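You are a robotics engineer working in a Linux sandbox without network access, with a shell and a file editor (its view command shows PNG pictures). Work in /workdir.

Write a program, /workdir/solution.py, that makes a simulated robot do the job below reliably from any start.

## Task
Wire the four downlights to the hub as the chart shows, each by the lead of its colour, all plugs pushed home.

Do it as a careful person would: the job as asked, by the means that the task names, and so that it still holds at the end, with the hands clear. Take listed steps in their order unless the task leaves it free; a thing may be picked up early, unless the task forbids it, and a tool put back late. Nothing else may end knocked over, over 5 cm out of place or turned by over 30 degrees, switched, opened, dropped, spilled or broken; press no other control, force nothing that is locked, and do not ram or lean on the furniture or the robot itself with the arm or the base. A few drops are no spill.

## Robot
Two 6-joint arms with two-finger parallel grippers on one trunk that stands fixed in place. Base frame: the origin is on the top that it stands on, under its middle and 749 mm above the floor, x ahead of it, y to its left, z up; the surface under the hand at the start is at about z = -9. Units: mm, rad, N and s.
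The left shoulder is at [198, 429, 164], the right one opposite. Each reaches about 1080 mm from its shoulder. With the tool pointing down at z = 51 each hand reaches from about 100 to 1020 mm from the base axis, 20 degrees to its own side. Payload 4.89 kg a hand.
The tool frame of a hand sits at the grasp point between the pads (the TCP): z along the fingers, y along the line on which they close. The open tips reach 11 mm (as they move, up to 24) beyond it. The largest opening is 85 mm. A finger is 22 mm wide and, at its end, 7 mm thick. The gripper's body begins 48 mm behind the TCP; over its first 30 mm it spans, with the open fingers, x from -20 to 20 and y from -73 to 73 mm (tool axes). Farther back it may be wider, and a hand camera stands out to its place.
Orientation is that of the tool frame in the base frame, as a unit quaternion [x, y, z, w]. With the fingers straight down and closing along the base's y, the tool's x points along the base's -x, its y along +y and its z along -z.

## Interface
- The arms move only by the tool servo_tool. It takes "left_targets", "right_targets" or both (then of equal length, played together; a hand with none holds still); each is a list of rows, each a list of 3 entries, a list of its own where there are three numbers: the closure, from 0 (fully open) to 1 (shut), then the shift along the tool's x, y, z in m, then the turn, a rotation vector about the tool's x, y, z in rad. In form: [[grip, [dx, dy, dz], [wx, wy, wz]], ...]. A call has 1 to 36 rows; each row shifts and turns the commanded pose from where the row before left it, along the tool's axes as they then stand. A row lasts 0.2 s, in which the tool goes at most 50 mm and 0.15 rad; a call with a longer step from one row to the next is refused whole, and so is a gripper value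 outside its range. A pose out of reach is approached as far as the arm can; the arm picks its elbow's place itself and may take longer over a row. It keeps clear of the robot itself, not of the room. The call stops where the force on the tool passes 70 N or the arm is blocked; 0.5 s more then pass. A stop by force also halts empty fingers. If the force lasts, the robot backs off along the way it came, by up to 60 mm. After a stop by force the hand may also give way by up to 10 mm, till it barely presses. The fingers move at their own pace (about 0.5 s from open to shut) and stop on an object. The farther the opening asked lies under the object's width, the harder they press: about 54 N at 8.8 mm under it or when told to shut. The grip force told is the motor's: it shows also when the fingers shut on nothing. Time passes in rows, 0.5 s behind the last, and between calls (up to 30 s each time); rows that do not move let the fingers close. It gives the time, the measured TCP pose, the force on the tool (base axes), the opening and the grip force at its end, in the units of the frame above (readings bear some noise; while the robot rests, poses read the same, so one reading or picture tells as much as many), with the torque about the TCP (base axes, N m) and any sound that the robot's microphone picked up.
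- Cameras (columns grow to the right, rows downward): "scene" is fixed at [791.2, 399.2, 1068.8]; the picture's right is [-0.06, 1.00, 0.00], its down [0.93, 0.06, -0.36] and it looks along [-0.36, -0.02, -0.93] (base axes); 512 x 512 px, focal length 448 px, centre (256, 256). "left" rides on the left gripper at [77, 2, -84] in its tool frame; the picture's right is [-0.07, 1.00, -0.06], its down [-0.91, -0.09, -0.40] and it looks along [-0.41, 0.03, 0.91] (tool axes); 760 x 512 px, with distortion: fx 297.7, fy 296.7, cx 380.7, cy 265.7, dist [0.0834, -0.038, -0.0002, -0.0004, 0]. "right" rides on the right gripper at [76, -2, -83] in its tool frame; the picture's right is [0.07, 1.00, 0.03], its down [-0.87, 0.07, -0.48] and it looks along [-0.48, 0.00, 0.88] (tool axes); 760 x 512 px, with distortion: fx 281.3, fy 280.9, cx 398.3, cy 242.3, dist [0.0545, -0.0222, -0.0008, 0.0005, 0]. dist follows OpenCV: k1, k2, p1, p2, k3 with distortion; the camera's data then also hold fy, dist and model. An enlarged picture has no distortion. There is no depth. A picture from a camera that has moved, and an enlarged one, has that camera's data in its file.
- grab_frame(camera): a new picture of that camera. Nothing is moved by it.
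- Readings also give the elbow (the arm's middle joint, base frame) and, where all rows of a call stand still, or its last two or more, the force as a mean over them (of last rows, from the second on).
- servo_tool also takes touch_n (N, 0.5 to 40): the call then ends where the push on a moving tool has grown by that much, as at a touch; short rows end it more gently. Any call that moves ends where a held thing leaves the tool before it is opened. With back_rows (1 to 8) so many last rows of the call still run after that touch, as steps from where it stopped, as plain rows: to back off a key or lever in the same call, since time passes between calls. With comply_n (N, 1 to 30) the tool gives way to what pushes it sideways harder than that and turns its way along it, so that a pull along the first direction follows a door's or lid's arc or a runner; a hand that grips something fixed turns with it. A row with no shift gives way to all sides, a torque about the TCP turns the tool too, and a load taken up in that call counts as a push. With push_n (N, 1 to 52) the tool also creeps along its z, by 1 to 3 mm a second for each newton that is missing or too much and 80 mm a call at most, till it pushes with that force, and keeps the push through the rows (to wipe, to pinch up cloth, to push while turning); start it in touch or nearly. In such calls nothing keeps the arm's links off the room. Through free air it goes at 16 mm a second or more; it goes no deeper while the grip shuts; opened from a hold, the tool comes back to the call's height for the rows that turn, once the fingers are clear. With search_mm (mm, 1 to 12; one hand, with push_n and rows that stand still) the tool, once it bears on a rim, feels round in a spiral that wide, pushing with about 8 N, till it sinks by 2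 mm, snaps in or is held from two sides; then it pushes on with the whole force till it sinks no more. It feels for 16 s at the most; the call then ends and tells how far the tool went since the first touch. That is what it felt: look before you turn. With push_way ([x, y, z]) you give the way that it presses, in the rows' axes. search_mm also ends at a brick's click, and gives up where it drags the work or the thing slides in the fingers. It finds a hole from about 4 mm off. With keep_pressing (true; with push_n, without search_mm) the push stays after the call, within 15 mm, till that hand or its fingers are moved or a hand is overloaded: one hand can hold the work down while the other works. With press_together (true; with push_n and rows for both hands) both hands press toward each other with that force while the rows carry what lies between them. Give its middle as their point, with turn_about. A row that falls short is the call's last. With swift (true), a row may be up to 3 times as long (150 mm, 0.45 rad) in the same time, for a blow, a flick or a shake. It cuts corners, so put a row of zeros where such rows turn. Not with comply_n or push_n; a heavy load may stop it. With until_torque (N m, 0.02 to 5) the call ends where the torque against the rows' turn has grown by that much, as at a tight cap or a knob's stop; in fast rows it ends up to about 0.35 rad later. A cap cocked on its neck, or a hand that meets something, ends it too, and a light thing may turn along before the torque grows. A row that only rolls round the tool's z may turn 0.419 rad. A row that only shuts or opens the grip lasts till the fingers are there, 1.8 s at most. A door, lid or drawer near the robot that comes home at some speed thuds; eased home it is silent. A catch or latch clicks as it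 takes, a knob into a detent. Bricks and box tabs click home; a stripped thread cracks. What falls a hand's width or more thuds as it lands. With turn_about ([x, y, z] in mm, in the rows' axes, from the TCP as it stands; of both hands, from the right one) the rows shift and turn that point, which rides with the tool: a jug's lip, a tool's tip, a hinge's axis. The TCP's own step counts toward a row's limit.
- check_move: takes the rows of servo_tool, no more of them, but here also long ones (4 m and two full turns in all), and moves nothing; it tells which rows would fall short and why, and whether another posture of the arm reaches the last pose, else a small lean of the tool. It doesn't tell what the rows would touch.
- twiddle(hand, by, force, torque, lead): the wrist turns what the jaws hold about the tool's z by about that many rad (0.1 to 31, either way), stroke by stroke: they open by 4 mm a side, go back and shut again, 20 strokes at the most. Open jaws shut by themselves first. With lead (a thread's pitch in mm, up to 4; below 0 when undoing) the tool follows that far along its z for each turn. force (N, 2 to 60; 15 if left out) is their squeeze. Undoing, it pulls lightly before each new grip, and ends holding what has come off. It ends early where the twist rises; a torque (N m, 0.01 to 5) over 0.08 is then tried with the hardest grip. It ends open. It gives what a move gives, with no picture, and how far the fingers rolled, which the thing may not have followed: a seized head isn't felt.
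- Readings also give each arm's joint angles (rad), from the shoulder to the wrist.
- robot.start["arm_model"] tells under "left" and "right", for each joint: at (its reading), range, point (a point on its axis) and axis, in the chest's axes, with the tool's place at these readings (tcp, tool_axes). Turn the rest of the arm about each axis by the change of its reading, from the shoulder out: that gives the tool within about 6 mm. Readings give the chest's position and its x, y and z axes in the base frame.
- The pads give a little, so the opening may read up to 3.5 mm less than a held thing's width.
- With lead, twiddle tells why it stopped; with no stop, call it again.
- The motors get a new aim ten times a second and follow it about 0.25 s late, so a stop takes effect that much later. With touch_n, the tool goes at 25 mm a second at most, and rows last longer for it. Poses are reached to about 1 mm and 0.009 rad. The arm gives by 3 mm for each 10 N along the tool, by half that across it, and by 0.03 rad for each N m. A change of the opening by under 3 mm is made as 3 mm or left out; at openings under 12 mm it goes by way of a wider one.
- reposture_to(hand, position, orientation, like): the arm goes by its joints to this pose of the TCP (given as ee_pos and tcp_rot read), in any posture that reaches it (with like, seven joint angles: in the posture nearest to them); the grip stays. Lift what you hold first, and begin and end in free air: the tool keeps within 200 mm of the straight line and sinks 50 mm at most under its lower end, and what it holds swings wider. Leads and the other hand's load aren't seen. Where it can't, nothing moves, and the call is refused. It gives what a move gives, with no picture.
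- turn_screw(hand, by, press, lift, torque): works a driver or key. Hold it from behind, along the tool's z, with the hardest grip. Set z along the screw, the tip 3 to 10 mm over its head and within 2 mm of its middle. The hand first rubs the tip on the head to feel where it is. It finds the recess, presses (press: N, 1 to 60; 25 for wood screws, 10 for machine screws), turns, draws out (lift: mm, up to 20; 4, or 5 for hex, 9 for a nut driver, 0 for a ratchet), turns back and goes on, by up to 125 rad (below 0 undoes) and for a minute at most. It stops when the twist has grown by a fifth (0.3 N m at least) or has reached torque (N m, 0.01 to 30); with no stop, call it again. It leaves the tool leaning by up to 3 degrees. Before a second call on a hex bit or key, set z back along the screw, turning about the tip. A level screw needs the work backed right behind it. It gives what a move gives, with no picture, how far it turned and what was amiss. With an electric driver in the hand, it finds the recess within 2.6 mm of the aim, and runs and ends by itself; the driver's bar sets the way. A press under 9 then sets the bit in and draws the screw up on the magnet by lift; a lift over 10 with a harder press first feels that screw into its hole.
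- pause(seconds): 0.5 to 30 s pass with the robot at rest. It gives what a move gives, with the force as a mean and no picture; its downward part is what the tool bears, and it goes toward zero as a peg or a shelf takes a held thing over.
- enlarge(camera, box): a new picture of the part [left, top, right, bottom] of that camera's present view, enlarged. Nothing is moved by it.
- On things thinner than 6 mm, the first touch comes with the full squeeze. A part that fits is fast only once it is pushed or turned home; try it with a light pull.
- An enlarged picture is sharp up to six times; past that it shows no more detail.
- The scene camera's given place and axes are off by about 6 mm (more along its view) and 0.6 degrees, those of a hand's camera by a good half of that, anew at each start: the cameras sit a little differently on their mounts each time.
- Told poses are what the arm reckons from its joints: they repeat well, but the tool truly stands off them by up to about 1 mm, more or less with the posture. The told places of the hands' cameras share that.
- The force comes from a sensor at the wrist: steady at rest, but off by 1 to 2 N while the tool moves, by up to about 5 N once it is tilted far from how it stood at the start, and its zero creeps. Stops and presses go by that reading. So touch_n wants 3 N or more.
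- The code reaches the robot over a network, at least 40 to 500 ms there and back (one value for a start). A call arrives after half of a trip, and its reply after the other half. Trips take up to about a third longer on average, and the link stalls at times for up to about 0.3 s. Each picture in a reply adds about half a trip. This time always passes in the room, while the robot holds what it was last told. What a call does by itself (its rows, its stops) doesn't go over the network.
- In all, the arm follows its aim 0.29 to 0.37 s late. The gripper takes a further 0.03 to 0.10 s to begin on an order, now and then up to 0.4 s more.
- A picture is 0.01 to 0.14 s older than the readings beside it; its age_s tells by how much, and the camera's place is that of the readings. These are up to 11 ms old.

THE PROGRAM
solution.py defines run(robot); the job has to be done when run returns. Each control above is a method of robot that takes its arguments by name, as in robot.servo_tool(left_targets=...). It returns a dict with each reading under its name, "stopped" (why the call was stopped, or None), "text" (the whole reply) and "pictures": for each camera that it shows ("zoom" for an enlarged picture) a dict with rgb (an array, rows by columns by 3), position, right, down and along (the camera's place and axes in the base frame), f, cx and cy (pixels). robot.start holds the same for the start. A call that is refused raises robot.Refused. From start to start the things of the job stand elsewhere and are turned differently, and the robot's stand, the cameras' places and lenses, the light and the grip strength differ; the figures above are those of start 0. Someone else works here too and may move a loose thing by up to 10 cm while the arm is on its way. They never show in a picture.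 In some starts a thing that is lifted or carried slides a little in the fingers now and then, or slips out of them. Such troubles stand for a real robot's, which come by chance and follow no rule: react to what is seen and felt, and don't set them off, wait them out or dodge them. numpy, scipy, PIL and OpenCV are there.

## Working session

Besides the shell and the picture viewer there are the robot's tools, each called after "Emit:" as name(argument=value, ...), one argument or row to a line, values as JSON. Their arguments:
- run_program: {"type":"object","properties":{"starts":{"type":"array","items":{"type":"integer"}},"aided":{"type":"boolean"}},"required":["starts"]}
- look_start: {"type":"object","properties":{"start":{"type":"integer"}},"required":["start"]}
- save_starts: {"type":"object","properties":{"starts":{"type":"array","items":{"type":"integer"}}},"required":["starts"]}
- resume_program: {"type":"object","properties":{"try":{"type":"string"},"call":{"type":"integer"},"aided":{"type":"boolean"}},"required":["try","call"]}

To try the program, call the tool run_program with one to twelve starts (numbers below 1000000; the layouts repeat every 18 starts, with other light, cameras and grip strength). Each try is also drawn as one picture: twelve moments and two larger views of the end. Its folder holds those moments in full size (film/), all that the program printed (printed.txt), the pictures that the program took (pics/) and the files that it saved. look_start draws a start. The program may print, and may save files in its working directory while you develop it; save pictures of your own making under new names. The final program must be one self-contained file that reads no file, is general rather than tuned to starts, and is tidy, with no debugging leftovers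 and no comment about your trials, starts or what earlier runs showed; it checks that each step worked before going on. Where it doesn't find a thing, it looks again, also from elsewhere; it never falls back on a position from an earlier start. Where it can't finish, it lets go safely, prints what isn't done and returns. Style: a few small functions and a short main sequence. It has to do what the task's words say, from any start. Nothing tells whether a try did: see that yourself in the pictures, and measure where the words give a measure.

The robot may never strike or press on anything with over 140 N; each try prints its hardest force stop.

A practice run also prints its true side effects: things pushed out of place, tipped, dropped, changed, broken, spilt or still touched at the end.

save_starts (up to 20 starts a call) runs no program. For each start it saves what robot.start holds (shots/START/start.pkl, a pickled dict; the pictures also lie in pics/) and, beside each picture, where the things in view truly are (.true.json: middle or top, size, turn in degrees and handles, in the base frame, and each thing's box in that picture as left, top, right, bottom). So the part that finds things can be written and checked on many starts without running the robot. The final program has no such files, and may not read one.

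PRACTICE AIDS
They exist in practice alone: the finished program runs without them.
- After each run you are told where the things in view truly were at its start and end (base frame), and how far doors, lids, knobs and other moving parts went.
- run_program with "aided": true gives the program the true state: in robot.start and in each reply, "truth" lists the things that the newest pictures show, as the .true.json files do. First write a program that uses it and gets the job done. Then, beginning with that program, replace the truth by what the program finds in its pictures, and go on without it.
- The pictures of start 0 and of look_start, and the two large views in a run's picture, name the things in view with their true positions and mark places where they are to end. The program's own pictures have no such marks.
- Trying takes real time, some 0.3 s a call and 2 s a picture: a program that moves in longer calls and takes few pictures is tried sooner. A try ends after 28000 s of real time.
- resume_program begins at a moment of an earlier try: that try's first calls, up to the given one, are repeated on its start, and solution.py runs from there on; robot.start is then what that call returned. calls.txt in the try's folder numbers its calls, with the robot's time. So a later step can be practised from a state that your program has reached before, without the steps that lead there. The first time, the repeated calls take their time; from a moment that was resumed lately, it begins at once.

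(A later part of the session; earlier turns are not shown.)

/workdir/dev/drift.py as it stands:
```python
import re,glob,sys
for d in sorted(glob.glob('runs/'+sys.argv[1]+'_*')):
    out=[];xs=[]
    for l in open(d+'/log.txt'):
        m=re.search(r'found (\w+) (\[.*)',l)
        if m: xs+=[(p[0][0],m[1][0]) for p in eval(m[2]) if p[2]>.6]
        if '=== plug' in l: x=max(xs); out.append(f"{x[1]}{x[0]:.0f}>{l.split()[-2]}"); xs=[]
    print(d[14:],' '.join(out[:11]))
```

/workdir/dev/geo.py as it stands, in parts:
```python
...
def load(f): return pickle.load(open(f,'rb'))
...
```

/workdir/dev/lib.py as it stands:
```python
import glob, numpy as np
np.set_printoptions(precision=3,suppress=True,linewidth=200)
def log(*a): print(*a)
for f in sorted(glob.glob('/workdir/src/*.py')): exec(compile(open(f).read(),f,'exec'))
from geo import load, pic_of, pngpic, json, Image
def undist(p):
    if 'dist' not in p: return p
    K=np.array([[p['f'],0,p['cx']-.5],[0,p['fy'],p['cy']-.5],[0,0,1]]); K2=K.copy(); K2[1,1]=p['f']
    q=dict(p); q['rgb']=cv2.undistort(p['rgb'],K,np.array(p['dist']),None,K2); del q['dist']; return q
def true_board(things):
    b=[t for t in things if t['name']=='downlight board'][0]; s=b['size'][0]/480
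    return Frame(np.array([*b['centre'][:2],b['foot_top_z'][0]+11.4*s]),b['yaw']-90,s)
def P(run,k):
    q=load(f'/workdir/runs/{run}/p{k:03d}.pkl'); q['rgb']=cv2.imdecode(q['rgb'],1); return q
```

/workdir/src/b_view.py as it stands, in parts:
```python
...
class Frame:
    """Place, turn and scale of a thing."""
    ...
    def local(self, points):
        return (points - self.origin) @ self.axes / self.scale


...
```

```bash
cd /workdir && export PYTHONPATH=dev:$PYTHONPATH; cat dev/lg.sh dev/lf.sh dev/ov.py dev/wrap.py dev/build.sh; python dev/drift.py 015
```

```text
# brief log
grep -vE " found | push |survey|hold \[|stopped in row . \(right|stopped in row [0-9]+ \(right|carried|choices" /workdir/runs/$1/log.txt | cut -c1-${2:-165}
# failures with context
grep -vE " found |survey|hold \[|\(right|carried|choices| push " /workdir/runs/$1/log.txt | sed -E 's/\(left hand\): the force on the tool changed.*/touch/; s/ +/ /g' | grep -B${3:-5} FAILED | cut -c1-${2:-140}
# rectified overviews: ov.py cols run[:i,j,k] ...
import sys,re
from lib import *
cols=int(sys.argv[1]); ims=[]; st=float(sys.argv[2])
for a in sys.argv[3:]:
    run,_,sel=a.partition(':')
    o,yaw,s,e,w=load(f'/workdir/runs/{run}/cal.pkl'); b=Frame(o,yaw,s)
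    L=open(f'/workdir/runs/{run}/log.txt').read()
    ks=[int(k) for k in re.findall(r'^\[(\d+) [\d.]+\] survey',L,re.M)]
    for i in ([int(x) for x in sel.split(',')] if sel else range(len(ks))):
        if i>=len(ks): continue
        k=ks[i]; v=View(P(run,k),e,w)
        im=v.sample(cv2.GaussianBlur(v.rgb,(0,0),.35*st),b.world(grid(np.arange(-60,200,st),np.arange(-265,265,st),3)[:,:,0]))
        im=np.ascontiguousarray(np.clip(255*(im/255)**.7,0,255).astype('uint8'))
        m=re.search(r'^\[%d [\d.]+\] === plug (.*)'%k,L,re.M)
        cv2.putText(im,f"{run.split('start')[1]}#{i} {k} {m.group(1) if m else ''}",(3,12),0,.4,(255,255,255),1); ims.append(im)
while len(ims)%cols: ims.append(0*ims[0])
Image.fromarray(np.vstack([np.hstack(ims[i:i+cols]) for i in range(0,len(ims),cols)])).save('/workdir/v/m.png')


# ---- dev logging
import pickle as _pk, time as _time
np.set_printoptions(precision=2,suppress=True,linewidth=250)
_LOG=open('log.txt','w'); _REC=[]; _ST={'clock':0,'truth':None}
def log(*a):
    a=[round(float(x),2) if isinstance(x,(float,np.floating)) else x for x in a]
    print(f"[{len(_REC)} {_ST['clock']}]",*a,file=_LOG,flush=True)
class _Spy:
    def __init__(s,r): s.r=r; s.start=r.start; s.Refused=r.Refused; _pk.dump(r.start,open('start.pkl','wb'))
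    def __getattr__(s,name):
        def call(**kw):
            out=getattr(s.r,name)(**kw)
            _REC.append((name,kw,{k:v for k,v in out.items() if k!='pictures'}))
            if 'clock' in out: _ST['clock']=out['clock']
            if out.get('pictures'):
                _ST['truth']=out.get('truth')
                for p in out['pictures'].values():
                    q=dict(p); q['rgb']=cv2.imencode('.png',p['rgb'])[1]; q['truth']=out.get('truth'); _pk.dump(q,open(f'p{len(_REC):03d}.pkl','wb'))
            extra=[l for l in out['text'].split('\n') if name=='servo_tool' and not l.startswith(('right_','chest','left_','left joints','right joints','clock','hardest press','stops so'))]
            if extra: log('  >',' | '.join(e[:110] for e in extra))
            return out
        return call
_run=run
def run(robot):
    t=_time.process_time()
    try: _run(_Spy(robot))
    finally:
        _pk.dump(_REC,open('rec.pkl','wb')); log('cpu',_time.process_time()-t)
def _tb():
    t=[t for t in (_ST['truth'] or []) if t['name']=='downlight board']
    return t[0] if t else None
def log_board(job):
    b=job.board; t=_tb()
    log('board',b.origin,b.yaw,round(b.scale,4),'err',job.eye.error*[1,1,1,57,57,57],'white',job.eye.white,job.eye.vivid,t and (t['centre'],t['yaw'],t['size']))
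    _pk.dump((b.origin,b.yaw,b.scale,job.eye.error,job.eye.white),open('cal.pkl','wb'))
def log_plug(tag,job,colour,p,*more):
    b=job.board; ts=[t for t in (_ST['truth'] or []) if t['name']==colour+' plug']; tr=''
    if ts:
        t=min(ts,key=lambda t:np.linalg.norm(p.origin-t['centre'])); tr=f"true {(t['centre']-p.origin)@turn(p.yaw)} tilt {t['tilt']}"
    log(tag,colour,b.local(p.origin),np.array([wrap(p.yaw-b.yaw),p.pitch,p.roll]),*more,tr)
    _FITS.append((len(_REC),tag,colour,p.origin,p.yaw,p.pitch,p.roll,b.origin,b.yaw,b.scale)); _pk.dump(_FITS,open('fits.pkl','wb'))
_FITS=[]
cd /workdir; cat src/*.py $1 dev/wrap.py > solution.py; python -m py_compile solution.py && wc -l solution.py
0 y138>4 y138>1 y138>3 y138>2 y139>C y139>B y139>D y-26>A y-26>A y-26>A y-26>A
1 y140>4 y169>A y169>A y169>A y170>A y170>A y170>A y170>A y171>1 y171>A y171>A
10 y138>4 y138>3 y139>1 y138>2 y134>1 y134>1 y134>1 y134>1 y134>C y134>B y135>D
11 y151>1 y137>4 y138>3 y155>2 y128>C y129>B y136>B y129>D y130>B y141>A
12 y144>4 y144>1 y144>3 y144>2 y137>2 y137>C y137>2 y137>2 y138>B y137>D y137>D
14 y136>1 y136>4 y136>4 y136>4 y135>3 y136>2 y136>C y136>B y136>D y136>A
16 y148>4 y148>1 y148>3 y148>2 y136>C y136>3 y136>B y136>3 y135>3 y136>D y136>A
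4 y140>1 y140>4 y142>3 y142>2 y141>C y141>C y142>B y142>D y141>A
5 y135>4 y135>1 y135>3 y135>2 y138>C y139>B y139>D y139>A
6 y150>4 y150>1 y150>3 y150>1 y150>2 y149>C y149>B y149>D y150>A
7 y135>4 y135>1 y135>3 y135>2 y135>C y134>B y135>D y134>A
9 y138>4 y138>1 y138>3 y138>2 r96>C r107>B r107>A r95>D
```

```bash
cd /workdir && export PYTHONPATH=dev:$PYTHONPATH; python dev/ov.py 3 1.0 015_start0:0,3,4,5,6,7 015_start1:0,1,2; sh dev/lg.sh 015_start1 150 | head -50
```

```text
[4 5.1] spot None 0.78
[6 12.0]   > stopped in row 14 (left hand): the force on the tool changed by as much as was asked; the commanded pose now l
[18 31.3] lamps [[0, 1], [0, 1], [0, 1], [2, 3], [2, 3], [0, 1, 2, 3]]
[18 31.3] adjust 0.12 0.27
[20 32.9] board [467.01 290.08   4.3 ] 43.79 1.13 err [ 0.21  1.69 -3.53  0.06  0.23  0.08] white [1.03 1.03 0.94] [0.28 0.46 0.38 0.21] ([467.0, 290.
[23 41.0] chart Counter({(2, 1, 1, 2, 3, 4, 4, 3): 44})
[25 43.9] === plug 4 green
[29 49.0] inspect green [   4.13 -120.33    6.33] [-124.22   -0.61    1.48] 0.0 true [ 0.03  0.33 -0.47] tilt 90
[29 49.0] grasp [-6.8   0.49 18.91] [0. 0. 0.] 18.59 2.1 True
[31 54.2] down 0.3 [ 0.05 -0.09  0.3  -0.08  0.07  0.09] [ 0.4  0.5 -0.1] 18.5
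[32 55.4] gripped 14.0 [  7.85  -0.   -21.72] -0.68 [0.7 0.7 0.6]
[34 70.6] held green [ 9.56 54.62 60.22] [-179.83    0.66   -0.1 ] 0.01 [ 0.64 -0.06  0.34] slid 0.82 hook 0.0 14.0 true [-0.56  0.82 -0.48] tilt 89
[45 87.9]   > heard: snap
[52 99.2] === plug A yellow
[56 105.3] inspect yellow [ 171.25 -146.75   -5.23] [-74.01   0.11  14.87] 0.0 true [ 0.21 -0.25 -0.38] tilt 90
[56 105.3] grasp [-2.04  5.55 20.92] [0. 0. 0.] 22.59 0.6 True
[58 110.7]   > stopped in row 2 (left hand): the force on the tool changed by as much as was asked; the commanded pose now li
[58 110.7] down 5.01 [ 0.11 -0.16  5.01  0.06 -0.03 -0.11] [ 0.3 -0.4  1.5] 22.4
[59 112.3] gripped 0.0 [  2.09   0.   -30.42] 0.14 [ 0.  -0.8  3.5]
[61 115.5] FAILED the yellow plug has to be taken anew
[63 119.5] === plug A yellow
[67 125.7] inspect yellow [ 171.49 -146.65   -4.26] [-73.5    0.79  13.85] 0.0 true [ 0.24 -0.55 -1.47] tilt 90
[67 125.7] grasp [-7.3   5.18 21.01] [0. 0. 0.] 22.59 1.16 True
[69 131.2]   > stopped in row 2 (left hand): the force on the tool changed by as much as was asked; the commanded pose now li
[69 131.2] down 3.72 [-0.28 -0.03  3.72  0.05  0.    0.  ] [0.5 0.8 1.3] 22.8
[70 132.4] gripped 0.0 [  8.46   0.   -29.23] 0.79 [-1.1 -0.7  2.7]
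[72 135.5] FAILED the yellow plug has to be taken anew
[74 139.5] === plug A yellow
[78 145.8] inspect yellow [ 171.68 -146.84   -5.1 ] [-74.01   2.35  14.86] 0.01 true [-0.02 -0.69 -0.52] tilt 90
[78 145.8] grasp [-12.89   5.54  20.9 ] [0. 0. 0.] 22.59 3.0 True
[80 151.3]   > stopped in row 2 (left hand): the force on the tool changed by as much as was asked; the commanded pose now li
[80 151.3] down 4.32 [ 0.07  0.18  4.32 -0.16 -0.09 -0.33] [ 0.2 -0.3  1.6] 22.8
[81 152.5] gripped 0.0 [ 13.28  -0.   -30.39] 2.41 [-0.1  0.1  3.5]
[83 155.8] FAILED the yellow plug has to be taken anew
[85 159.8] === plug A yellow
[89 166.1] inspect yellow [ 171.86 -146.87   -5.62] [-73.34  -0.2   15.46] 0.01 true [ 0.75 -0.39  0.06] tilt 90
[89 166.1] grasp [-1.92  5.77 20.86] [0. 0. 0.] 22.59 4.41 True
[91 171.5]   > stopped in row 2 (left hand): the force on the tool changed by as much as was asked; the commanded pose now li
[91 171.5] down 5.37 [ 0.03 -0.42  5.37 -0.    0.11 -0.03] [ 1.  -0.5  1.3] 22.8
[92 172.7] gripped 0.0 [  2.15   0.   -30.96] -0.34 [-0.5  0.   3.6]
[94 175.4] FAILED the yellow plug has to be taken anew
[96 179.4] === plug A yellow
[100 185.7] inspect yellow [ 172.53 -147.84   -5.15] [-73.17   0.61  15.08] 0.01 true [ 0.35 -0.31 -0.47] tilt 90
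[100 185.7] grasp [ 0.8   4.83 17.91] [0. 0. 0.] 22.59 0.66 True
[102 191.0]   > stopped in row 2 (left hand): the force on the tool changed by as much as was asked; the commanded pose now li
[102 191.0] down 7.84 [ 0.17  0.42  7.84  0.2   0.05 -0.25] [ 0.7 -0.2  1.8] 22.8
[103 192.0] FAILED something is in the way of the yellow plug
[105 196.2] === plug A yellow
[109 202.4] inspect yellow [ 172.42 -147.68   -5.06] [-73.59   1.94  14.23] 0.01 true [ 0.56 -0.24 -0.58] tilt 90
[109 202.4] grasp [ 0.27  5.32 20.96] [0. 0. 0.] 22.59 4.83 True
```

View /workdir/v/m.png

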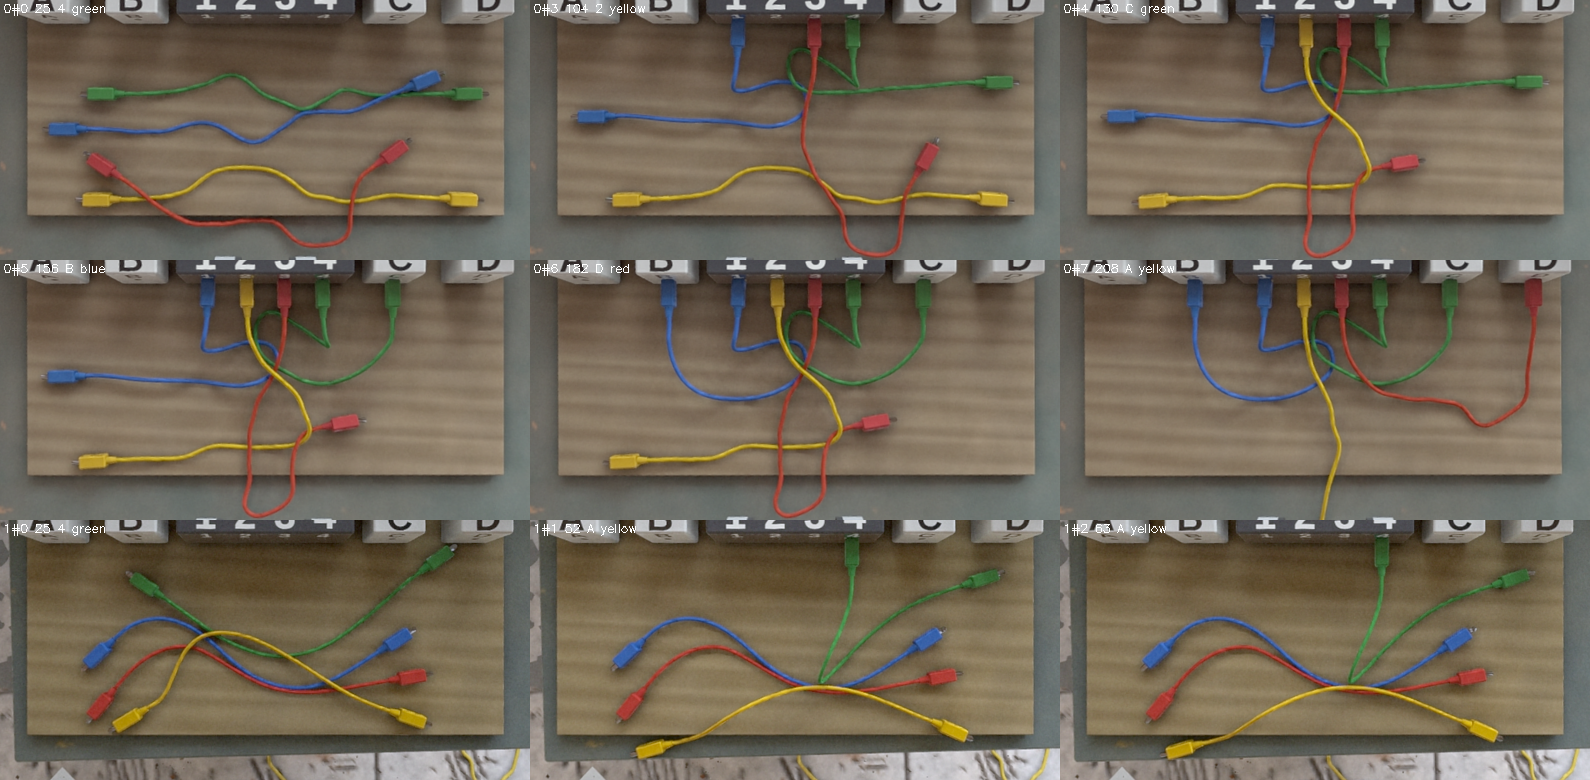

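```bash
cd /workdir && export PYTHONPATH=dev:$PYTHONPATH; python dev/ov.py 4 1.15 015_start12:0,3,4,6,7,8,9,10 015_start16:0,2,3,5,7,8,9,10 015_start10:0,2,4,5,6,7,8,9; sh dev/lg.sh 015_start12 150 | sed -n '18,200p' | sed -E 's/\(left hand\): the force on the tool changed.*/touch/; s/ +/ /g; s/true .*//' | grep -v verify
```

```text
[58 128.3] gripped 13.1 [ 2.31 -0. -19.14] 0.71 [-1.2 0.2 0.9]
[60 142.4] held blue [ 10.61 -54.25 60.96] [179.95 0.04 -0.07] 0.01 [-0.18 0.17 0.54] slid 0.6 hook 0.0 12.4 
[70 160.6] > heard: snap
[77 171.8] === plug 3 red
[81 179.1] inspect red [ 103.48 -190.64 6.45] [-90.15 -0.29 9.32] 0.0 
[81 179.1] grasp [-1.89 3.54 21.54] [0. 0. 0.] 21.1 1.04 True
[83 185.5] down 0.42 [ 0.17 -0.33 0.42 -0.13 0.02 -0.26] [-0.9 0.6 1. ] 20.9
[84 187.0] gripped 12.4 [ 1.75 0. -22.41] -0.32 [-0.9 0.5 0.8]
[86 201.7] held red [ 8.56 17.77 59.69] [-179.86 0.02 0.29] 0.01 [ 1.17 0.15 -0.01] slid 1.19 hook 0.0 12.4 
[95 220.4] > heard: snap
[102 232.0] === plug 2 yellow
[106 239.6] inspect yellow [142.87 185.78 6.23] [82.58 0.46 -8.44] 0.0 
[106 239.6] grasp [-2.15 -2.72 18.34] [0. 0. 0.] 21.1 0.55 True
[108 245.9] down 0.52 [ 0.31 0.14 0.52 0.06 -0.36 0.04] [-0.8 0.2 1.4] 20.9
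[109 247.4] gripped 12.4 [ 2.1 0. -19.33] 0.31 [-0.4 -0.4 1.8]
[111 262.2] held yellow [ 8.82 -17.62 59.95] [179.77 -0.83 0.07] 0.02 [ 0.59 -0.03 -0.16] slid 0.62 hook 0.0 12.4 
[116 275.4] > stopped in row 3 touch
[120 281.3] === plug 2 yellow
[124 287.7] inspect yellow [-18.71 -12.8 12.41] [-153.32 18.71 -13.9 ] 0.0 
[124 287.7] grasp [-32.28 -3.25 14.27] [-2.23 0. 0. ] 12.0 8.14 False
[126 294.1] > stopped in row 2 touch
[126 294.1] down 6.38 [ 0.27 -0.83 6.38 0.15 -0.12 -0.23] [-0.7 0. 2.9] 12.1
[127 295.4] FAILED something is in the way of the yellow plug
[129 298.1] === plug C green
[133 305.6] inspect green [ 3.82 196.71 5.47] [81.73 -0.13 -1.12] 0.0 
[133 305.6] grasp [-1.95 -4.32 22. ] [ 0. 0. 10.] 21.1 1.21 True
[135 312.1] down -0.07 [ 0.03 0.69 -0.15 0.1 0.28 -0.09] [-0.7 0.1 0.8] 20.9
[136 314.0] gripped 13.1 [ 1.45 0. -22.84] -0.41 [-0.6 0.5 2. ]
[138 322.7] held green [ 10.22 120.84 60.43] [179.67 0.25 -0.33] 0.03 [-0.01 -0.27 0.45] slid 0.53 hook 0.0 13.1 
[148 342.2] > heard: snap
[155 354.1] === plug 2 yellow
[159 359.9] inspect yellow [-18.68 -12.35 12.47] [-152.28 17.58 -15.01] 0.0 
[159 359.9] grasp [-64.95 -3.71 3.6 ] [4.2 0. 0. ] 12.0 9.11 False
[161 366.2] down 0.31 [-0.05 0.26 0.31 0.04 -0.02 -0.16] [-0.8 0.4 0.3] 12.1
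[162 367.7] gripped 0.7 [ 61.35 -0. -24.17] 17.59 [-1. 0.4 0.5]
[164 371.1] FAILED the yellow plug has to be taken anew
[166 373.6] === plug 2 yellow
[170 379.5] inspect yellow [-18.69 -12.4 12.79] [-150.92 16.06 -12.53] 0.0 
[170 379.5] grasp [-38.24 -1.49 13.27] [-1.28 0. 0. ] 12.0 11.25 False
[172 385.9] > stopped in row 2 touch
[172 385.9] down 7.99 [-0.15 -0.59 7.99 0.08 0.07 -0.09] [-1.4 0.4 3. ] 12.8
[173 387.1] FAILED something is in the way of the yellow plug
[175 389.9] === plug B blue
[179 396.2] inspect blue [ 66.25 -221.25 6.18] [-117.75 -1.22 2.11] 0.0 
[179 396.2] grasp [-1.6 0.69 18.65] [0. 0. 0.] 21.1 0.0 True
[181 402.4] down -0.08 [ 0.21 0.31 -0.08 -0.04 0.09 -0.07] [-0.7 0.4 0.4] 21.6
[182 403.9] gripped 12.4 [ 2.27 -0. -18.89] -1.32 [-1.3 -0.2 1.4]
[184 413.4] held blue [ 9.6 -121.02 59.41] [-179.53 -0.04 0.18] 0.03 [ 0.49 0.14 -0.07] slid 0.51 hook 0.0 12.4 
[194 431.4] > heard: snap
[201 443.3] === plug D red
[205 449.9] inspect red [102.63 175.36 5.52] [103.23 1.33 -8.18] 0.0 
[205 449.9] grasp [-2.45 -2.74 19.03] [0. 0. 0.] 21.1 0.0 True
[207 456.2] down 0.42 [ 0.15 -0.47 0.42 -0.02 0.14 0.08] [-0.7 0.4 0.5] 20.9
[208 457.7] gripped 12.4 [ 2.47 -0. -20.24] 1.08 [-0.9 0.2 1.5]
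[210 464.4] held red [ 10.16 200.17 60.34] [179.69 0.38 0.07] 0.01 [0.19 0.04 0.49] slid 0.53 hook 0.0 12.4 
[220 486.6] === plug D red
[224 492.9] inspect red [ 16.01 197.56 6.31] [170.47 -0.29 -6.92] 0.0 
[224 492.9] grasp [-1.91 -2.23 18.36] [0. 0. 0.] 21.1 0.0 True
[226 499.3] down 0.32 [-0.33 -0.3 0.32 -0.19 -0.04 -0.25] [-1. 0.8 0.5] 20.9
[227 500.8] gripped 12.4 [ 1.49 -0. -19.05] -0.28 [-0.8 0.2 0.1]
[229 505.5] held red [ 9.53 199.95 59.96] [179.97 0.58 0.05] 0.01 [ 0.7 -0.04 0.19] slid 0.73 hook 0.0 12.4 
[239 525.6] > heard: snap
[246 537.0] FAILED the board has been moved
[250 545.0] spot None 0.69
[262 569.6] lamps [[0, 1], [0, 1], [0, 1], [2, 3], [2, 3], [0, 1, 2, 3]]
[262 569.6] adjust 0.12 0.48
[264 571.9] board [547.49 232.29 9.28] 49.21 1.01 err [ 4.76 1.66 5.35 0.43 -0.21 0.11] white [1.07 1.02 0.91] [0.28 0.39 0.38 0.21] ([547.0, 23
[267 577.1] === plug 2 yellow
[271 582.7] inspect yellow [-18.35 -11.35 11.68] [-151.39 14.31 -15.6 ] 0.0 
[271 582.7] grasp [-37.85 -2.57 13.63] [-0.12 0. 0. ] 12.0 8.07 False
[273 589.1] down 0.7 [ 0.58 -0.24 0.7 0.12 -0.18 -0.14] [-0.9 -0.5 3. ] 12.1
[274 590.6] gripped 0.4 [ 33.33 -0. -22.65] 14.49 [-1.2 -0.1 0.6]
[276 593.9] FAILED the yellow plug has to be taken anew
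[278 596.6] === plug 2 yellow
[282 602.2] inspect yellow [-17.57 -12.66 10.84] [-151.93 11.46 -14.58] 0.0 
[282 602.2] grasp [-30.34 -3.84 15.61] [-1.74 0. 0. ] 16.0 7.54 False
[284 608.6] down 1.63 [ 0.82 0.3 1.63 -0.08 0. 0. ] [-0.3 0.1 2.8] 16.4
[285 610.1] gripped 6.8 [ 27.23 0. -22.43] 11.55 [-1.5 0.1 2.4]
[287 615.3] > stopped in row 1 touch
[289 619.2] FAILED the yellow plug has to be taken anew
[291 621.7] === plug 2 yellow
[295 627.2] inspect yellow [19.36 -4.32 7.13] [-157.01 2.73 8.5 ] 0.0 
[295 627.2] grasp [-12.98 3.04 20.32] [0. 0. 0.] 21.1 4.4 True
[297 633.6] down 0.52 [-0.13 -0.23 0.52 -0.01 -0.28 -0.2 ] [-1.1 -0.2 3.2] 20.9
[298 635.1] gripped 12.4 [ 11.99 0. -21.61] 2.64 [-0.7 1. 3.6]
[300 640.2] held yellow [ 9.56 -18.39 59.4 ] [-179.82 -0.58 -0.11] 0.01 [ 0.68 -0.04 -0.01] slid 0.69 hook 0.0 12.4 
[310 659.2] > heard: snap
[317 670.9] === plug A yellow
[321 677.6] inspect yellow [ 136.75 -175.16 6.39] [-89.15 -0.68 8.57] 0.0 
[321 677.6] grasp [-1.78 2.75 18.23] [0. 0. 0.] 21.1 0.23 True
[323 683.9] down 0.02 [0.01 0.24 0.02 0.06 0. 0. ] [-1.2 0.5 0.1] 20.9
[324 685.4] gripped 12.4 [ 2.16 -0. -18.68] -0.68 [-1.5 1.1 1.2]
[326 693.3] held yellow [ 9.32 -199.6 60.04] [-179.73 0.95 -0.08] 0.01 [ 0.68 -0.21 0.23] slid 0.76 hook 0.0 12.4 
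[336 712.6] > heard: snap
[351 735.9] === plug 3 red
[355 741.4] inspect red [-22.13 17.53 26.7 ] [-178.16 -2.45 11.21] 0.02 
[355 741.4] grasp [-6.24 3.46 17.45] [0. 0. 0.] 21.1 1.38 True
[357 747.5] down 0.14 [ 0.01 -0.3 0.14 -0.22 -0.1 -0.05] [-1.2 1. 0.3] 20.9
[358 749.0] gripped 12.8 [ 6.71 0. -17.6 ] -2.34 [-2.9 1.6 0.1]
[359 750.8] > heard: pop
[368 765.8] > heard: snap
[384 794.0] cpu 22.2
```

View /workdir/v/m.png

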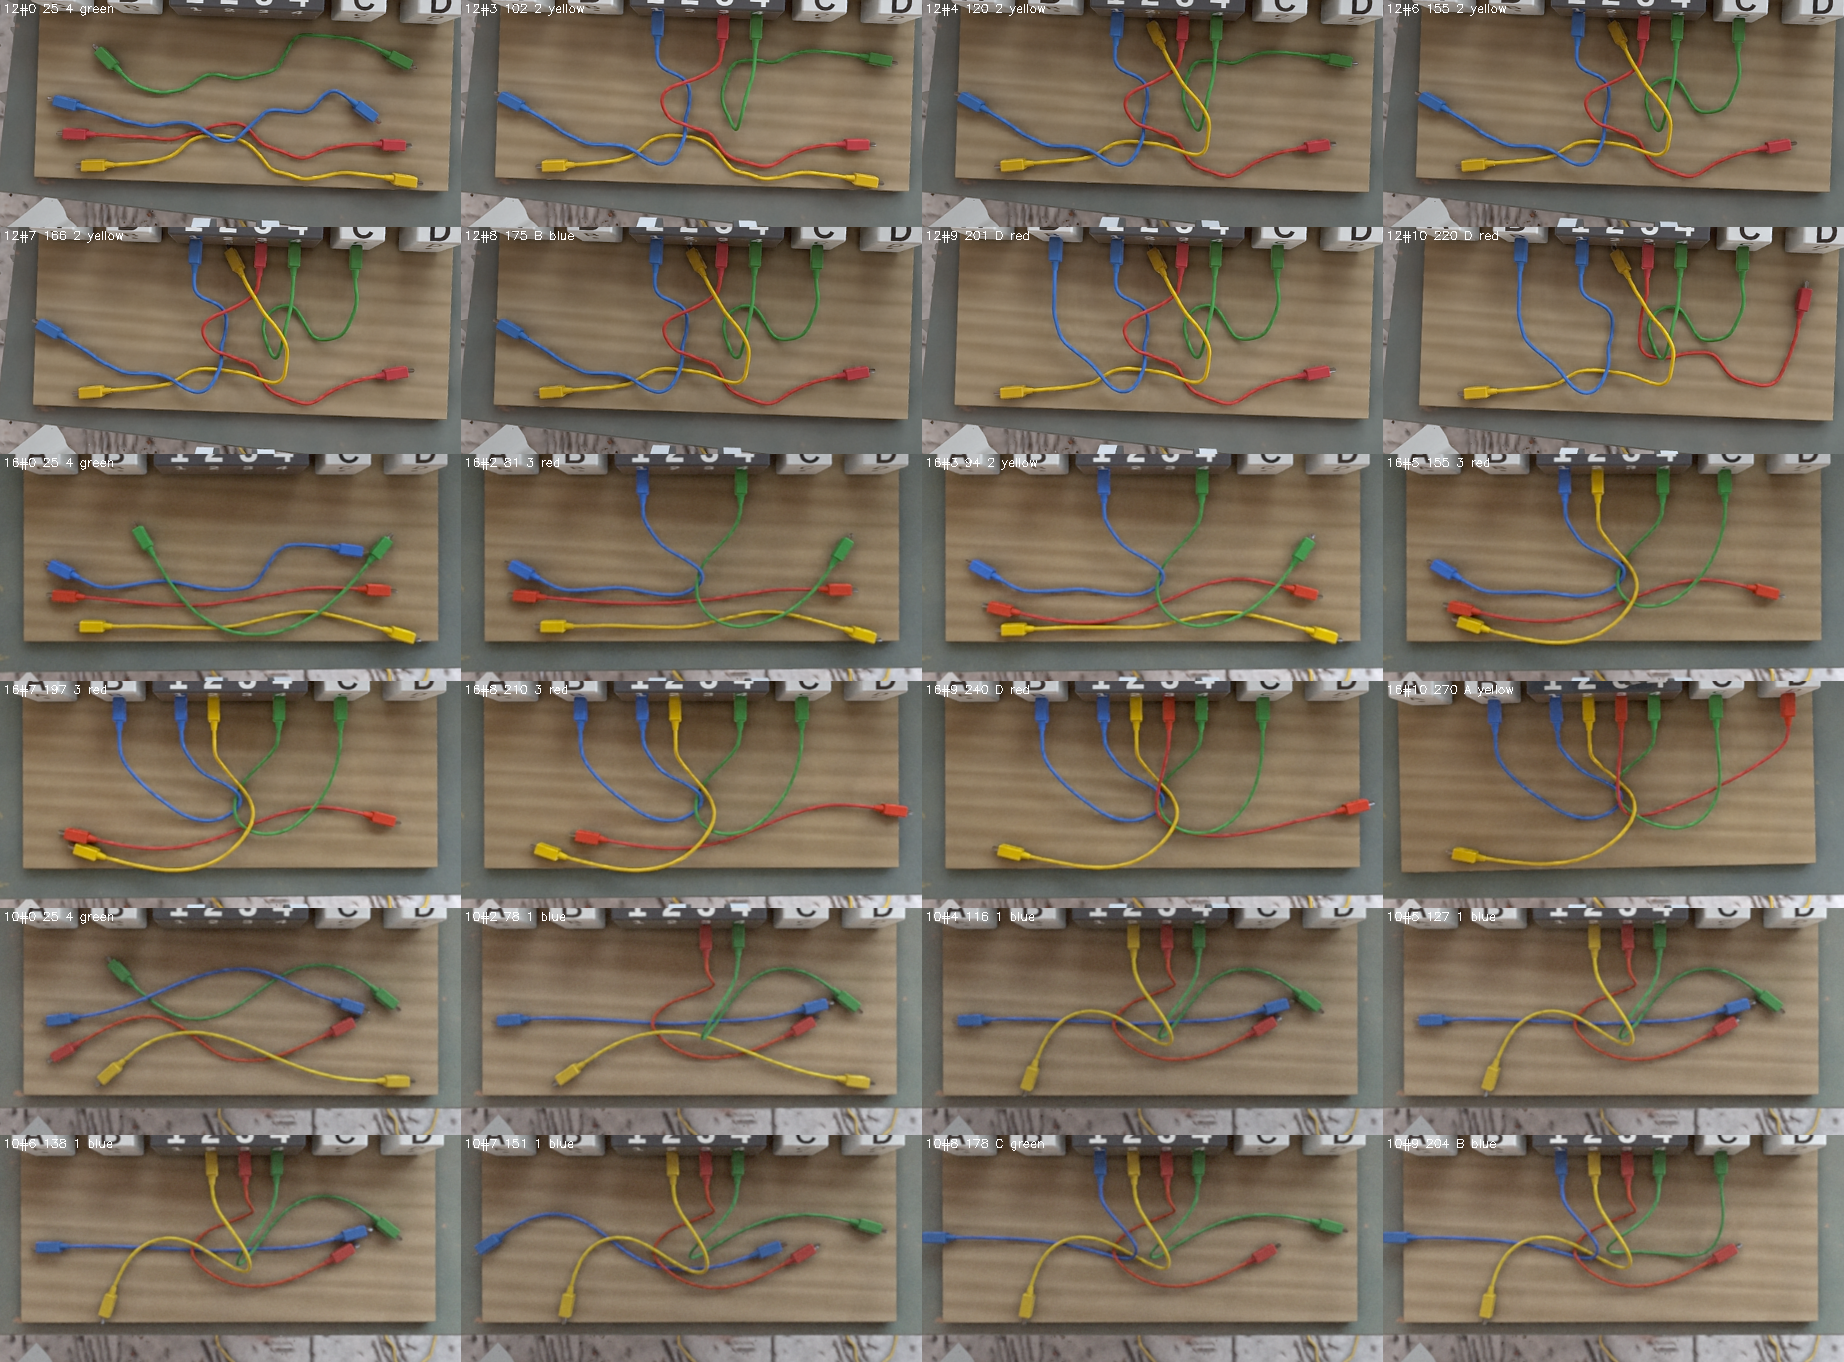

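```bash
cd /workdir && export PYTHONPATH=dev:$PYTHONPATH; cat > dev/rc.py <<'E'
# rc.py run from to : calls in brief
import sys
from lib import *
run=sys.argv[1]; R=load(f'/workdir/runs/{run}/rec.pkl')
o,yaw,s,e,w=load(f'/workdir/runs/{run}/cal.pkl'); b=Frame(o,yaw,s)
np.set_printoptions(precision=1,suppress=True,linewidth=250)
for k in range(int(sys.argv[2]),int(sys.argv[3])+1):
    n,kw,r=R[k-1]
    if n!='servo_tool': print(k,n); continue
    side='right' if 'right_targets' in kw else 'left'
    rows=kw[side+'_targets']
    print(k,side[0],len(rows),{a:v for a,v in kw.items() if 'targ' not in a and a!='push_way'},b.local(np.array(r[side+'_ee_pos']))*s,'F',np.array(r[side+'_wrist_force'])@b.axes,(r['stopped'] or '')[:90],r.get('heard',''))
E
python dev/rc.py 015_start12 112 118; echo; python dev/rc.py 015_start12 211 218; echo;  python dev/rc.py 015_start12 230 244; echo; grep -n "N" runs/015_start16/calls.txt | head -5; grep "right" runs/015_start16/log.txt | cut -c1-140 | grep -v "changed by"
```

```text
112 l 2 {'touch_n': 8} [-11.7  -0.8  45.7] F [-0.6  1.   0.3]  
113 r 6 {} [-119.7  -79.7   76. ] F [-6.2 -9.3 27.5]  
114 r 3 {} [-120.5  -73.6   79.7] F [-0.8  3.2  2.2]  
115 r 6 {} [-133.6 -273.9   96.6] F [-1.6  3.5  2.3]  
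116 l 3 {'touch_n': 3} [  2.8 -25.7  45.3] F [0.1 0.7 0.6] stopped in row 3 (left hand): the force on the tool changed by as much as was asked; the c 
117 l 1 {} [  3.  -24.9  45. ] F [0.5 3.4 1.4]  
118 l 3 {} [  2.3 -25.3  90.9] F [-0.3  0.8  0.2]  

211 l 2 {'touch_n': 8} [ -2.4 217.4  46.4] F [-0.5  0.9 -0.3]  
212 r 11 {} [-89.5  63.7  76.1] F [-0.6  2.9  4.3] stopped in row 11 (right hand): the force on the tool passed its limit at 86 N (the readin 
213 r 3 {} [-89.7  62.3  90.9] F [-1.8  3.   2.2]  
214 r 9 {} [-132.3 -276.2   96.3] F [-0.8  3.   2.1]  
215 l 2 {'touch_n': 3} [ 28.  216.2  46. ] F [-1.7  1.5  0.4]  
216 l 1 {'touch_n': 4} [ 27.7 216.1  26.7] F [-0.4  0.7  0.9]  
217 l 1 {} [ 27.7 216.1  26.6] F [-0.3  0.7  1. ]  
218 l 4 {} [ 28.4 216.4  71.4] F [-1.   0.6 -0.6]  

230 l 2 {'touch_n': 8} [ -1.9 221.8  45.1] F [-0.3  1.2  0.1]  
231 r 11 {} [-79.1 136.2  81.8] F [-1.4  2.7  2.5]  
232 r 5 {'touch_n': 4} [-78.8 136.3  76. ] F [-1.6  3.1  3.3] stopped in row 5 (right hand): the force on the tool changed by as much as was asked; the  
233 r 8 {'push_n': 48, 'keep_pressing': True} [-78.7 135.7  75.7] F [-14.3   5.7  47.8]  
234 l 1 {} [ -1.9 221.7  45.5] F [-0.3  0.9  0.3]  
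235 l 1 {} [ -7.5 222.   46.3] F [0.2 1.3 0.4]  
236 l 1 {} [ -9.6 221.8  45.8] F [ 1.6  0.2 -0.8]  
237 l 1 {} [-11.4 221.7  45.9] F [ 4.  -1.1  1. ]  
238 l 1 {} [-14.3 221.8  45.8] F [4.  0.8 1.1]  
239 l 1 {} [-16.2 221.7  45.7] F [5.1 1.3 0.6]  snap
240 l 1 {} [-16.1 221.8  45.7] F [ 0.4 -0.3 -1.7]  
241 r 3 {} [-78.5 135.8  75.7] F [-4.8  3.6 14.4]  
242 r 11 {} [-88.1  72.4  75.6] F [-2.1  3.5  3.8] stopped in row 5 (right hand): the force on the tool passed its limit at 104 N (the readin 
243 l 1 {} [-22.  203.2  45.6] F [-0.1  0.3  0.1]  
244 l 3 {} [-21.3 208.   90.5] F [-0.6  0.8 -1. ]  

[266 519.6]   > stopped in row 5 (right hand): the force on the tool passed its limit at 94 N (the readings are from after the
```

```bash
cd /workdir && export PYTHONPATH=dev:$PYTHONPATH; for r in runs/015_*; do echo $r $(grep verify $r/log.txt | sed -E 's/.*verify (.) \[ *([-0-9.]+) .*\] ([0-9.]+)/\1:\2/'); done; grep -A16 "^\[86 " runs/015_start12/log.txt | cut -c1-150; python - <<'E'
from lib import *
import glob
for run in ['015_start12','015_start5','015_start7']:
    o,yaw,s,e,w=load(f'/workdir/runs/{run}/cal.pkl')
    fs=sorted(glob.glob(f'runs/{run}/p*.pkl'))
    for f in ([fs[-1]] if run!='015_start12' else [f'runs/{run}/p102.pkl',f'runs/{run}/p351.pkl']):
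        T=load(f)['truth']
        t=[t for t in T if t['name']=='downlight board']
        if t:
            t=t[0]; b=Frame(np.array(t['centre']),yaw,s)
            print(run,f[-8:],t['yaw'],yaw,[(x['name'][:1],b.local(np.array(x['centre']))[:2].round(1).tolist()) for x in T if 'plug' in x['name']])
print([t for t in T if 'plug' in t['name']][0])
E
```

```text
runs/015_start0
runs/015_start1
runs/015_start10 A:0.04 B:0.33 1:0.32 2:-0.58 3:-1.52 4:0.51 C:-0.17 D:-0.09
runs/015_start11 A:-0.78 B:0.27 1:-0.55 2:-1.08 3:-1.21 4:-0.63 C:-0.98 D:-0.16
runs/015_start12 A:-0.39 B:0.06 1:-0.97 2:-0.59 3:-2.72 4:0.02 C:-0.02 D:-1.21 A:-0.7 B:-0.2 1:-0.88 2:-0.67 3:-0.74 4:0.05 C:0. D:-1.19
runs/015_start14 A:-0.63 B:-0.05 1:-0.68 2:-1.59 3:-0.68 4:0.15 C:-0.18 D:-0.6
runs/015_start16 A:-0.79 B:-0.31 1:-0.3 2:-1.26 3:-1.16 4:-0.16 C:-0.34 D:-0.43
runs/015_start4 A:-0.98 B:-0.16 1:-0.09 2:-0.24 3:-0.58 4:0.32 C:-1.4 D:-1.66
runs/015_start5 A:-1.13 B:0.04 1:-0.03 2:-0.4 3:-0.75 4:0.05 C:-0.49 D:-0.69
runs/015_start6 A:-0.32 B:0.05 1:0.33 2:0.01 3:-0.37 4:0.34 C:0.37 D:-0.25
runs/015_start7 A:-1.5 B:-0.14 1:-0.88 2:-0.7 3:-1.53 4:-0.35 C:-0.97 D:-1.27
runs/015_start9 A:0. B:0.38 1:0.31 2:-0.12 3:-0.62 4:-0.38 C:-0.99 D:-0.44
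[86 201.7] held red [ 8.56 17.77 59.69] [-179.86    0.02    0.29] 0.01 [ 1.17  0.15 -0.01] slid 1.19 hook 0.0 12.4 true [-0.35  0.35 -0.46] tilt 92
[89 211.1]   > stopped in row 5 (right hand): the force on the tool changed by as much as was asked; the commanded pose now l
[90 213.8] hold [-15.47   8.17  48.4 ]
[92 216.5]   push 8.1 [8.37 0.01 0.28] [1.14 0.1  0.4 ] 
[93 217.8]   push 5.6 [ 6.3  -0.4   0.18] [ 2.88 -0.61 -0.8 ] 
[94 219.1]   push 3.1 [ 4.25 -0.39  0.18] [ 5.4  -1.27 -0.5 ] 
[95 220.4]   > heard: snap
[95 220.4]   push 0.6 [ 1.76 -0.51  0.28] [ 4.47 -1.59 -0.4 ] snap
[102 232.0] survey [ True  True  True  True] [ 0.38 -0.07  0.34 -0.04  0.13 -0.    0.09  0.02]
[102 232.0]  found blue [([65.0, -220.0], -120, 0.94), ([-27.0, -57.0], 180, 0.83)]
[102 232.0]  found yellow [([138.0, -169.0], -90, 0.98), ([144.0, 187.0], 80, 0.97), ([135.0, 119.0], -100, 0.5), ([145.0, 69.0], -80, 0.47), ([108.0,
[102 232.0]  found red [([102.0, 176.0], 90, 0.99), ([-26.0, 18.0], 180, 0.84), ([98.0, 8.0], -140, 0.48), ([41.0, -34.0], -70, 0.47), ([117.0, 23.0],
[102 232.0]  found green [([5.0, 198.0], 80, 0.96), ([-27.0, 57.0], 180, 0.79), ([0.0, 59.0], 10, 0.47), ([76.0, 39.0], -20, 0.42)]
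[102 232.0] choices [(4.3, '2'), (5.8, 'C'), (6.9, 'B'), (7.9, 'D'), (9.1, 'A')]
[102 232.0] === plug 2 yellow
[106 239.6] inspect yellow [142.87 185.78   6.23] [82.58  0.46 -8.44] 0.0 true [-0.19  0.41 -0.57] tilt 90
[106 239.6] grasp [-2.15 -2.72 18.34] [0. 0. 0.] 21.1 0.55 True
015_start12 p102.pkl 137.0 49.20589564073128 [('b', [58.2, -222.3]), ('b', [-25.6, -52.3]), ('y', [132.2, -172.9]), ('y', [149.0, 181.0]), ('r', [-22.5, 18.5]), ('r', [108.2, 170.7]), ('g', [-22.0, 54.4]), ('g', [11.0, 196.8])]
015_start12 p351.pkl 139.0 49.20589564073128 [('b', [-24.3, -120.6]), ('b', [-23.7, -54.5]), ('y', [-23.9, -200.1]), ('y', [-24.6, -18.6]), ('r', [-22.5, 18.5]), ('r', [-24.0, 199.4]), ('g', [-24.9, 53.2]), ('g', [-24.8, 121.4])]
015_start5 p240.pkl 127.0 37.13354682410144 [('b', [-24.0, -121.6]), ('b', [-23.9, -53.6]), ('y', [-22.6, -200.3]), ('y', [-24.7, -18.4]), ('r', [-24.9, 17.6]), ('r', [-24.8, 199.2]), ('g', [-24.3, 53.1]), ('g', [-24.8, 120.3])]
015_start7 p242.pkl 136.0 44.926536997751086 [('b', [-22.4, -121.1]), ('b', [-21.8, -53.4]), ('y', [-20.3, -199.8]), ('y', [-23.2, -17.8]), ('r', [-23.3, 17.8]), ('r', [-24.2, 199.1]), ('g', [-23.3, 53.3]), ('g', [-24.1, 121.1])]
{'name': 'blue plug', 'centre': [544.0, 153.0, 30.0], 'size': [13.0, 13.0, 46.0], 'yaw': -174.0, 'tilt': 90, 'foot_top_z': [24.0, 37.0]}
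```

```bash
cd /workdir && for r in 015_start7 015_start4 015_start6 015_start11; do echo $r; grep " push " runs/$r/log.txt | sed -E 's/.*push +([-0-9.]+) \[ *([-0-9.]+) [^]]*\] \[ *([-0-9.]+) [^]]*\] ?(.*)/\2(\3)\4/' | tr '\n' ' ' | sed 's/snap /\n/g'; done
```

```text
015_start7
8.46(0.78) 7.18(5.16) 5.7(6.5) 4.28(11.03) 2.52(13.64) 0.04(13.79)
8.44(0.78) 7.38(3.68) 6.32(7.42) 3.7(9.83) 2.29(12.23) 0.16(13.22)
8.27(1.41) 6.86(3.82) 5.16(6.15) 3.25(8.63) 1.06(8.56)
8.45(1.06) 6.9(3.75) 4.77(7.21) 3.43(9.33) 0.81(9.05)
8.37(0.92) 6.82(3.18) 5.54(7.28) 4.2(10.89) 1.37(11.17)
8.15(0.42) 6.95(3.96) 4.9(5.66) 3.2(8.98) 1.58(8.34) -0.76(9.62)
8.44(-0.) 7.17(5.8) 4.7(5.59) 2.5(7.71) 0.52(8.7)
8.15(1.41) 6.38(4.11) 5.25(6.72) 3.83(9.69) 1.15(9.49)
015_start4
8.12(0.72) 6.57(4.69) 4.66(6.04) 3.41(9.14) -0.15(7.17)
8.41(1.23) 6.53(4.28) 4.85(8.39) 3.62(12.09) 1.09(10.51) -0.63(12.93)
8.48(1.54) 7.33(6.93) 5.03(9.63) 3.27(9.94) 0.91(10.83)
8.3(1.6) 6.44(4.48) 5.24(9.24) 4.05(13.73) 1.77(15.58) -0.86(16.34)
8.04(0.33) 6.3(3.78) 4.43(5.6) 3.12(7.61) 0.64(7.55)
8.15(0.54) 6.21(3.23) 4.6(6.85) 3.55(9.94) -0.2(8.12)
8.14(1.98) 6.05(4.26) 5.2(7.94) 3.64(11.83) 1.15(11.72)
7.83(0.64) 6.27(4.51) 5.77(9.44) 3.97(12.14) 3.19(15.76) -0.15(14.33)
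015_start6
9.35(0.13) 8.05(5.06) 6.66(7.81) 5.49(12.22) 5.35(19.12) 3.59(20.95) 2.93(25.73) 2.79(31.58) 2.45(41.37) -0.1(39.8) -1.46(45.44)
9.43(0.36) 7.73(2.95) 6.(8.6) 4.7(11.17) 3.63(15.56) 2.27(18.14) 0.07(20.13) -1.49(22.79)
9.51(0.28) 7.72(4.94) 6.72(7.29) 4.87(11.34) 4.23(16.15) 3.03(19.44) 1.96(22.94) -1.(23.24)
9.39(0.08) 8.21(5.81) 7.51(11.31) 6.19(14.8) 5.04(20.22) 3.92(21.01) 3.27(26.35) 2.99(34.83) 0.85(35.43) -0.99(38.65)
9.15(0.5) 7.66(4.34) 6.77(8.44) 5.01(11.96) 4.3(16.8) 2.59(18.43) 0.44(19.72)
9.57(1.26) 8.53(5.65) 7.(9.07) 5.89(13.33) 5.75(18.61) 3.88(21.82) 3.3(29.) 3.1(34.09) 1.52(36.16) -0.67(37.43)
9.51(0.35) 8.07(4.81) 7.15(9.02) 5.37(12.34) 4.31(17.8) 3.09(18.86) 0.87(20.48)
9.15(0.44) 7.91(3.49) 6.74(8.04) 5.43(10.88) 4.65(15.17) 4.03(19.61) 2.25(20.93) -0.44(21.78)
015_start11
8.77(1.) 6.09(3.) 4.33(6.46) 2.77(8.62) -0.34(7.94)
8.41(0.28) 6.07(3.68) 4.23(5.99) 2.17(7.12) -0.16(7.2)
7.82(-0.43) 6.69(3.48) 3.99(4.5) 2.37(6.06) -0.67(6.26)
8.42(0.23) 6.23(3.48) 5.24(6.44) 2.82(9.48) 0.21(9.45)
8.26(-0.) 5.7(3.24) 4.57(4.81) 2.96(7.97) 0.05(7.3)
8.23(0.91) 5.75(2.45) 3.41(5.55) 1.71(5.34) -0.62(7.71)
8.07(0.93) 5.8(4.1) 4.1(6.83) 2.54(9.42) -0.36(9.55)
8.24(0.43) 6.32(4.65) 4.76(5.79) 3.(8.03) 0.02(8.05)
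```

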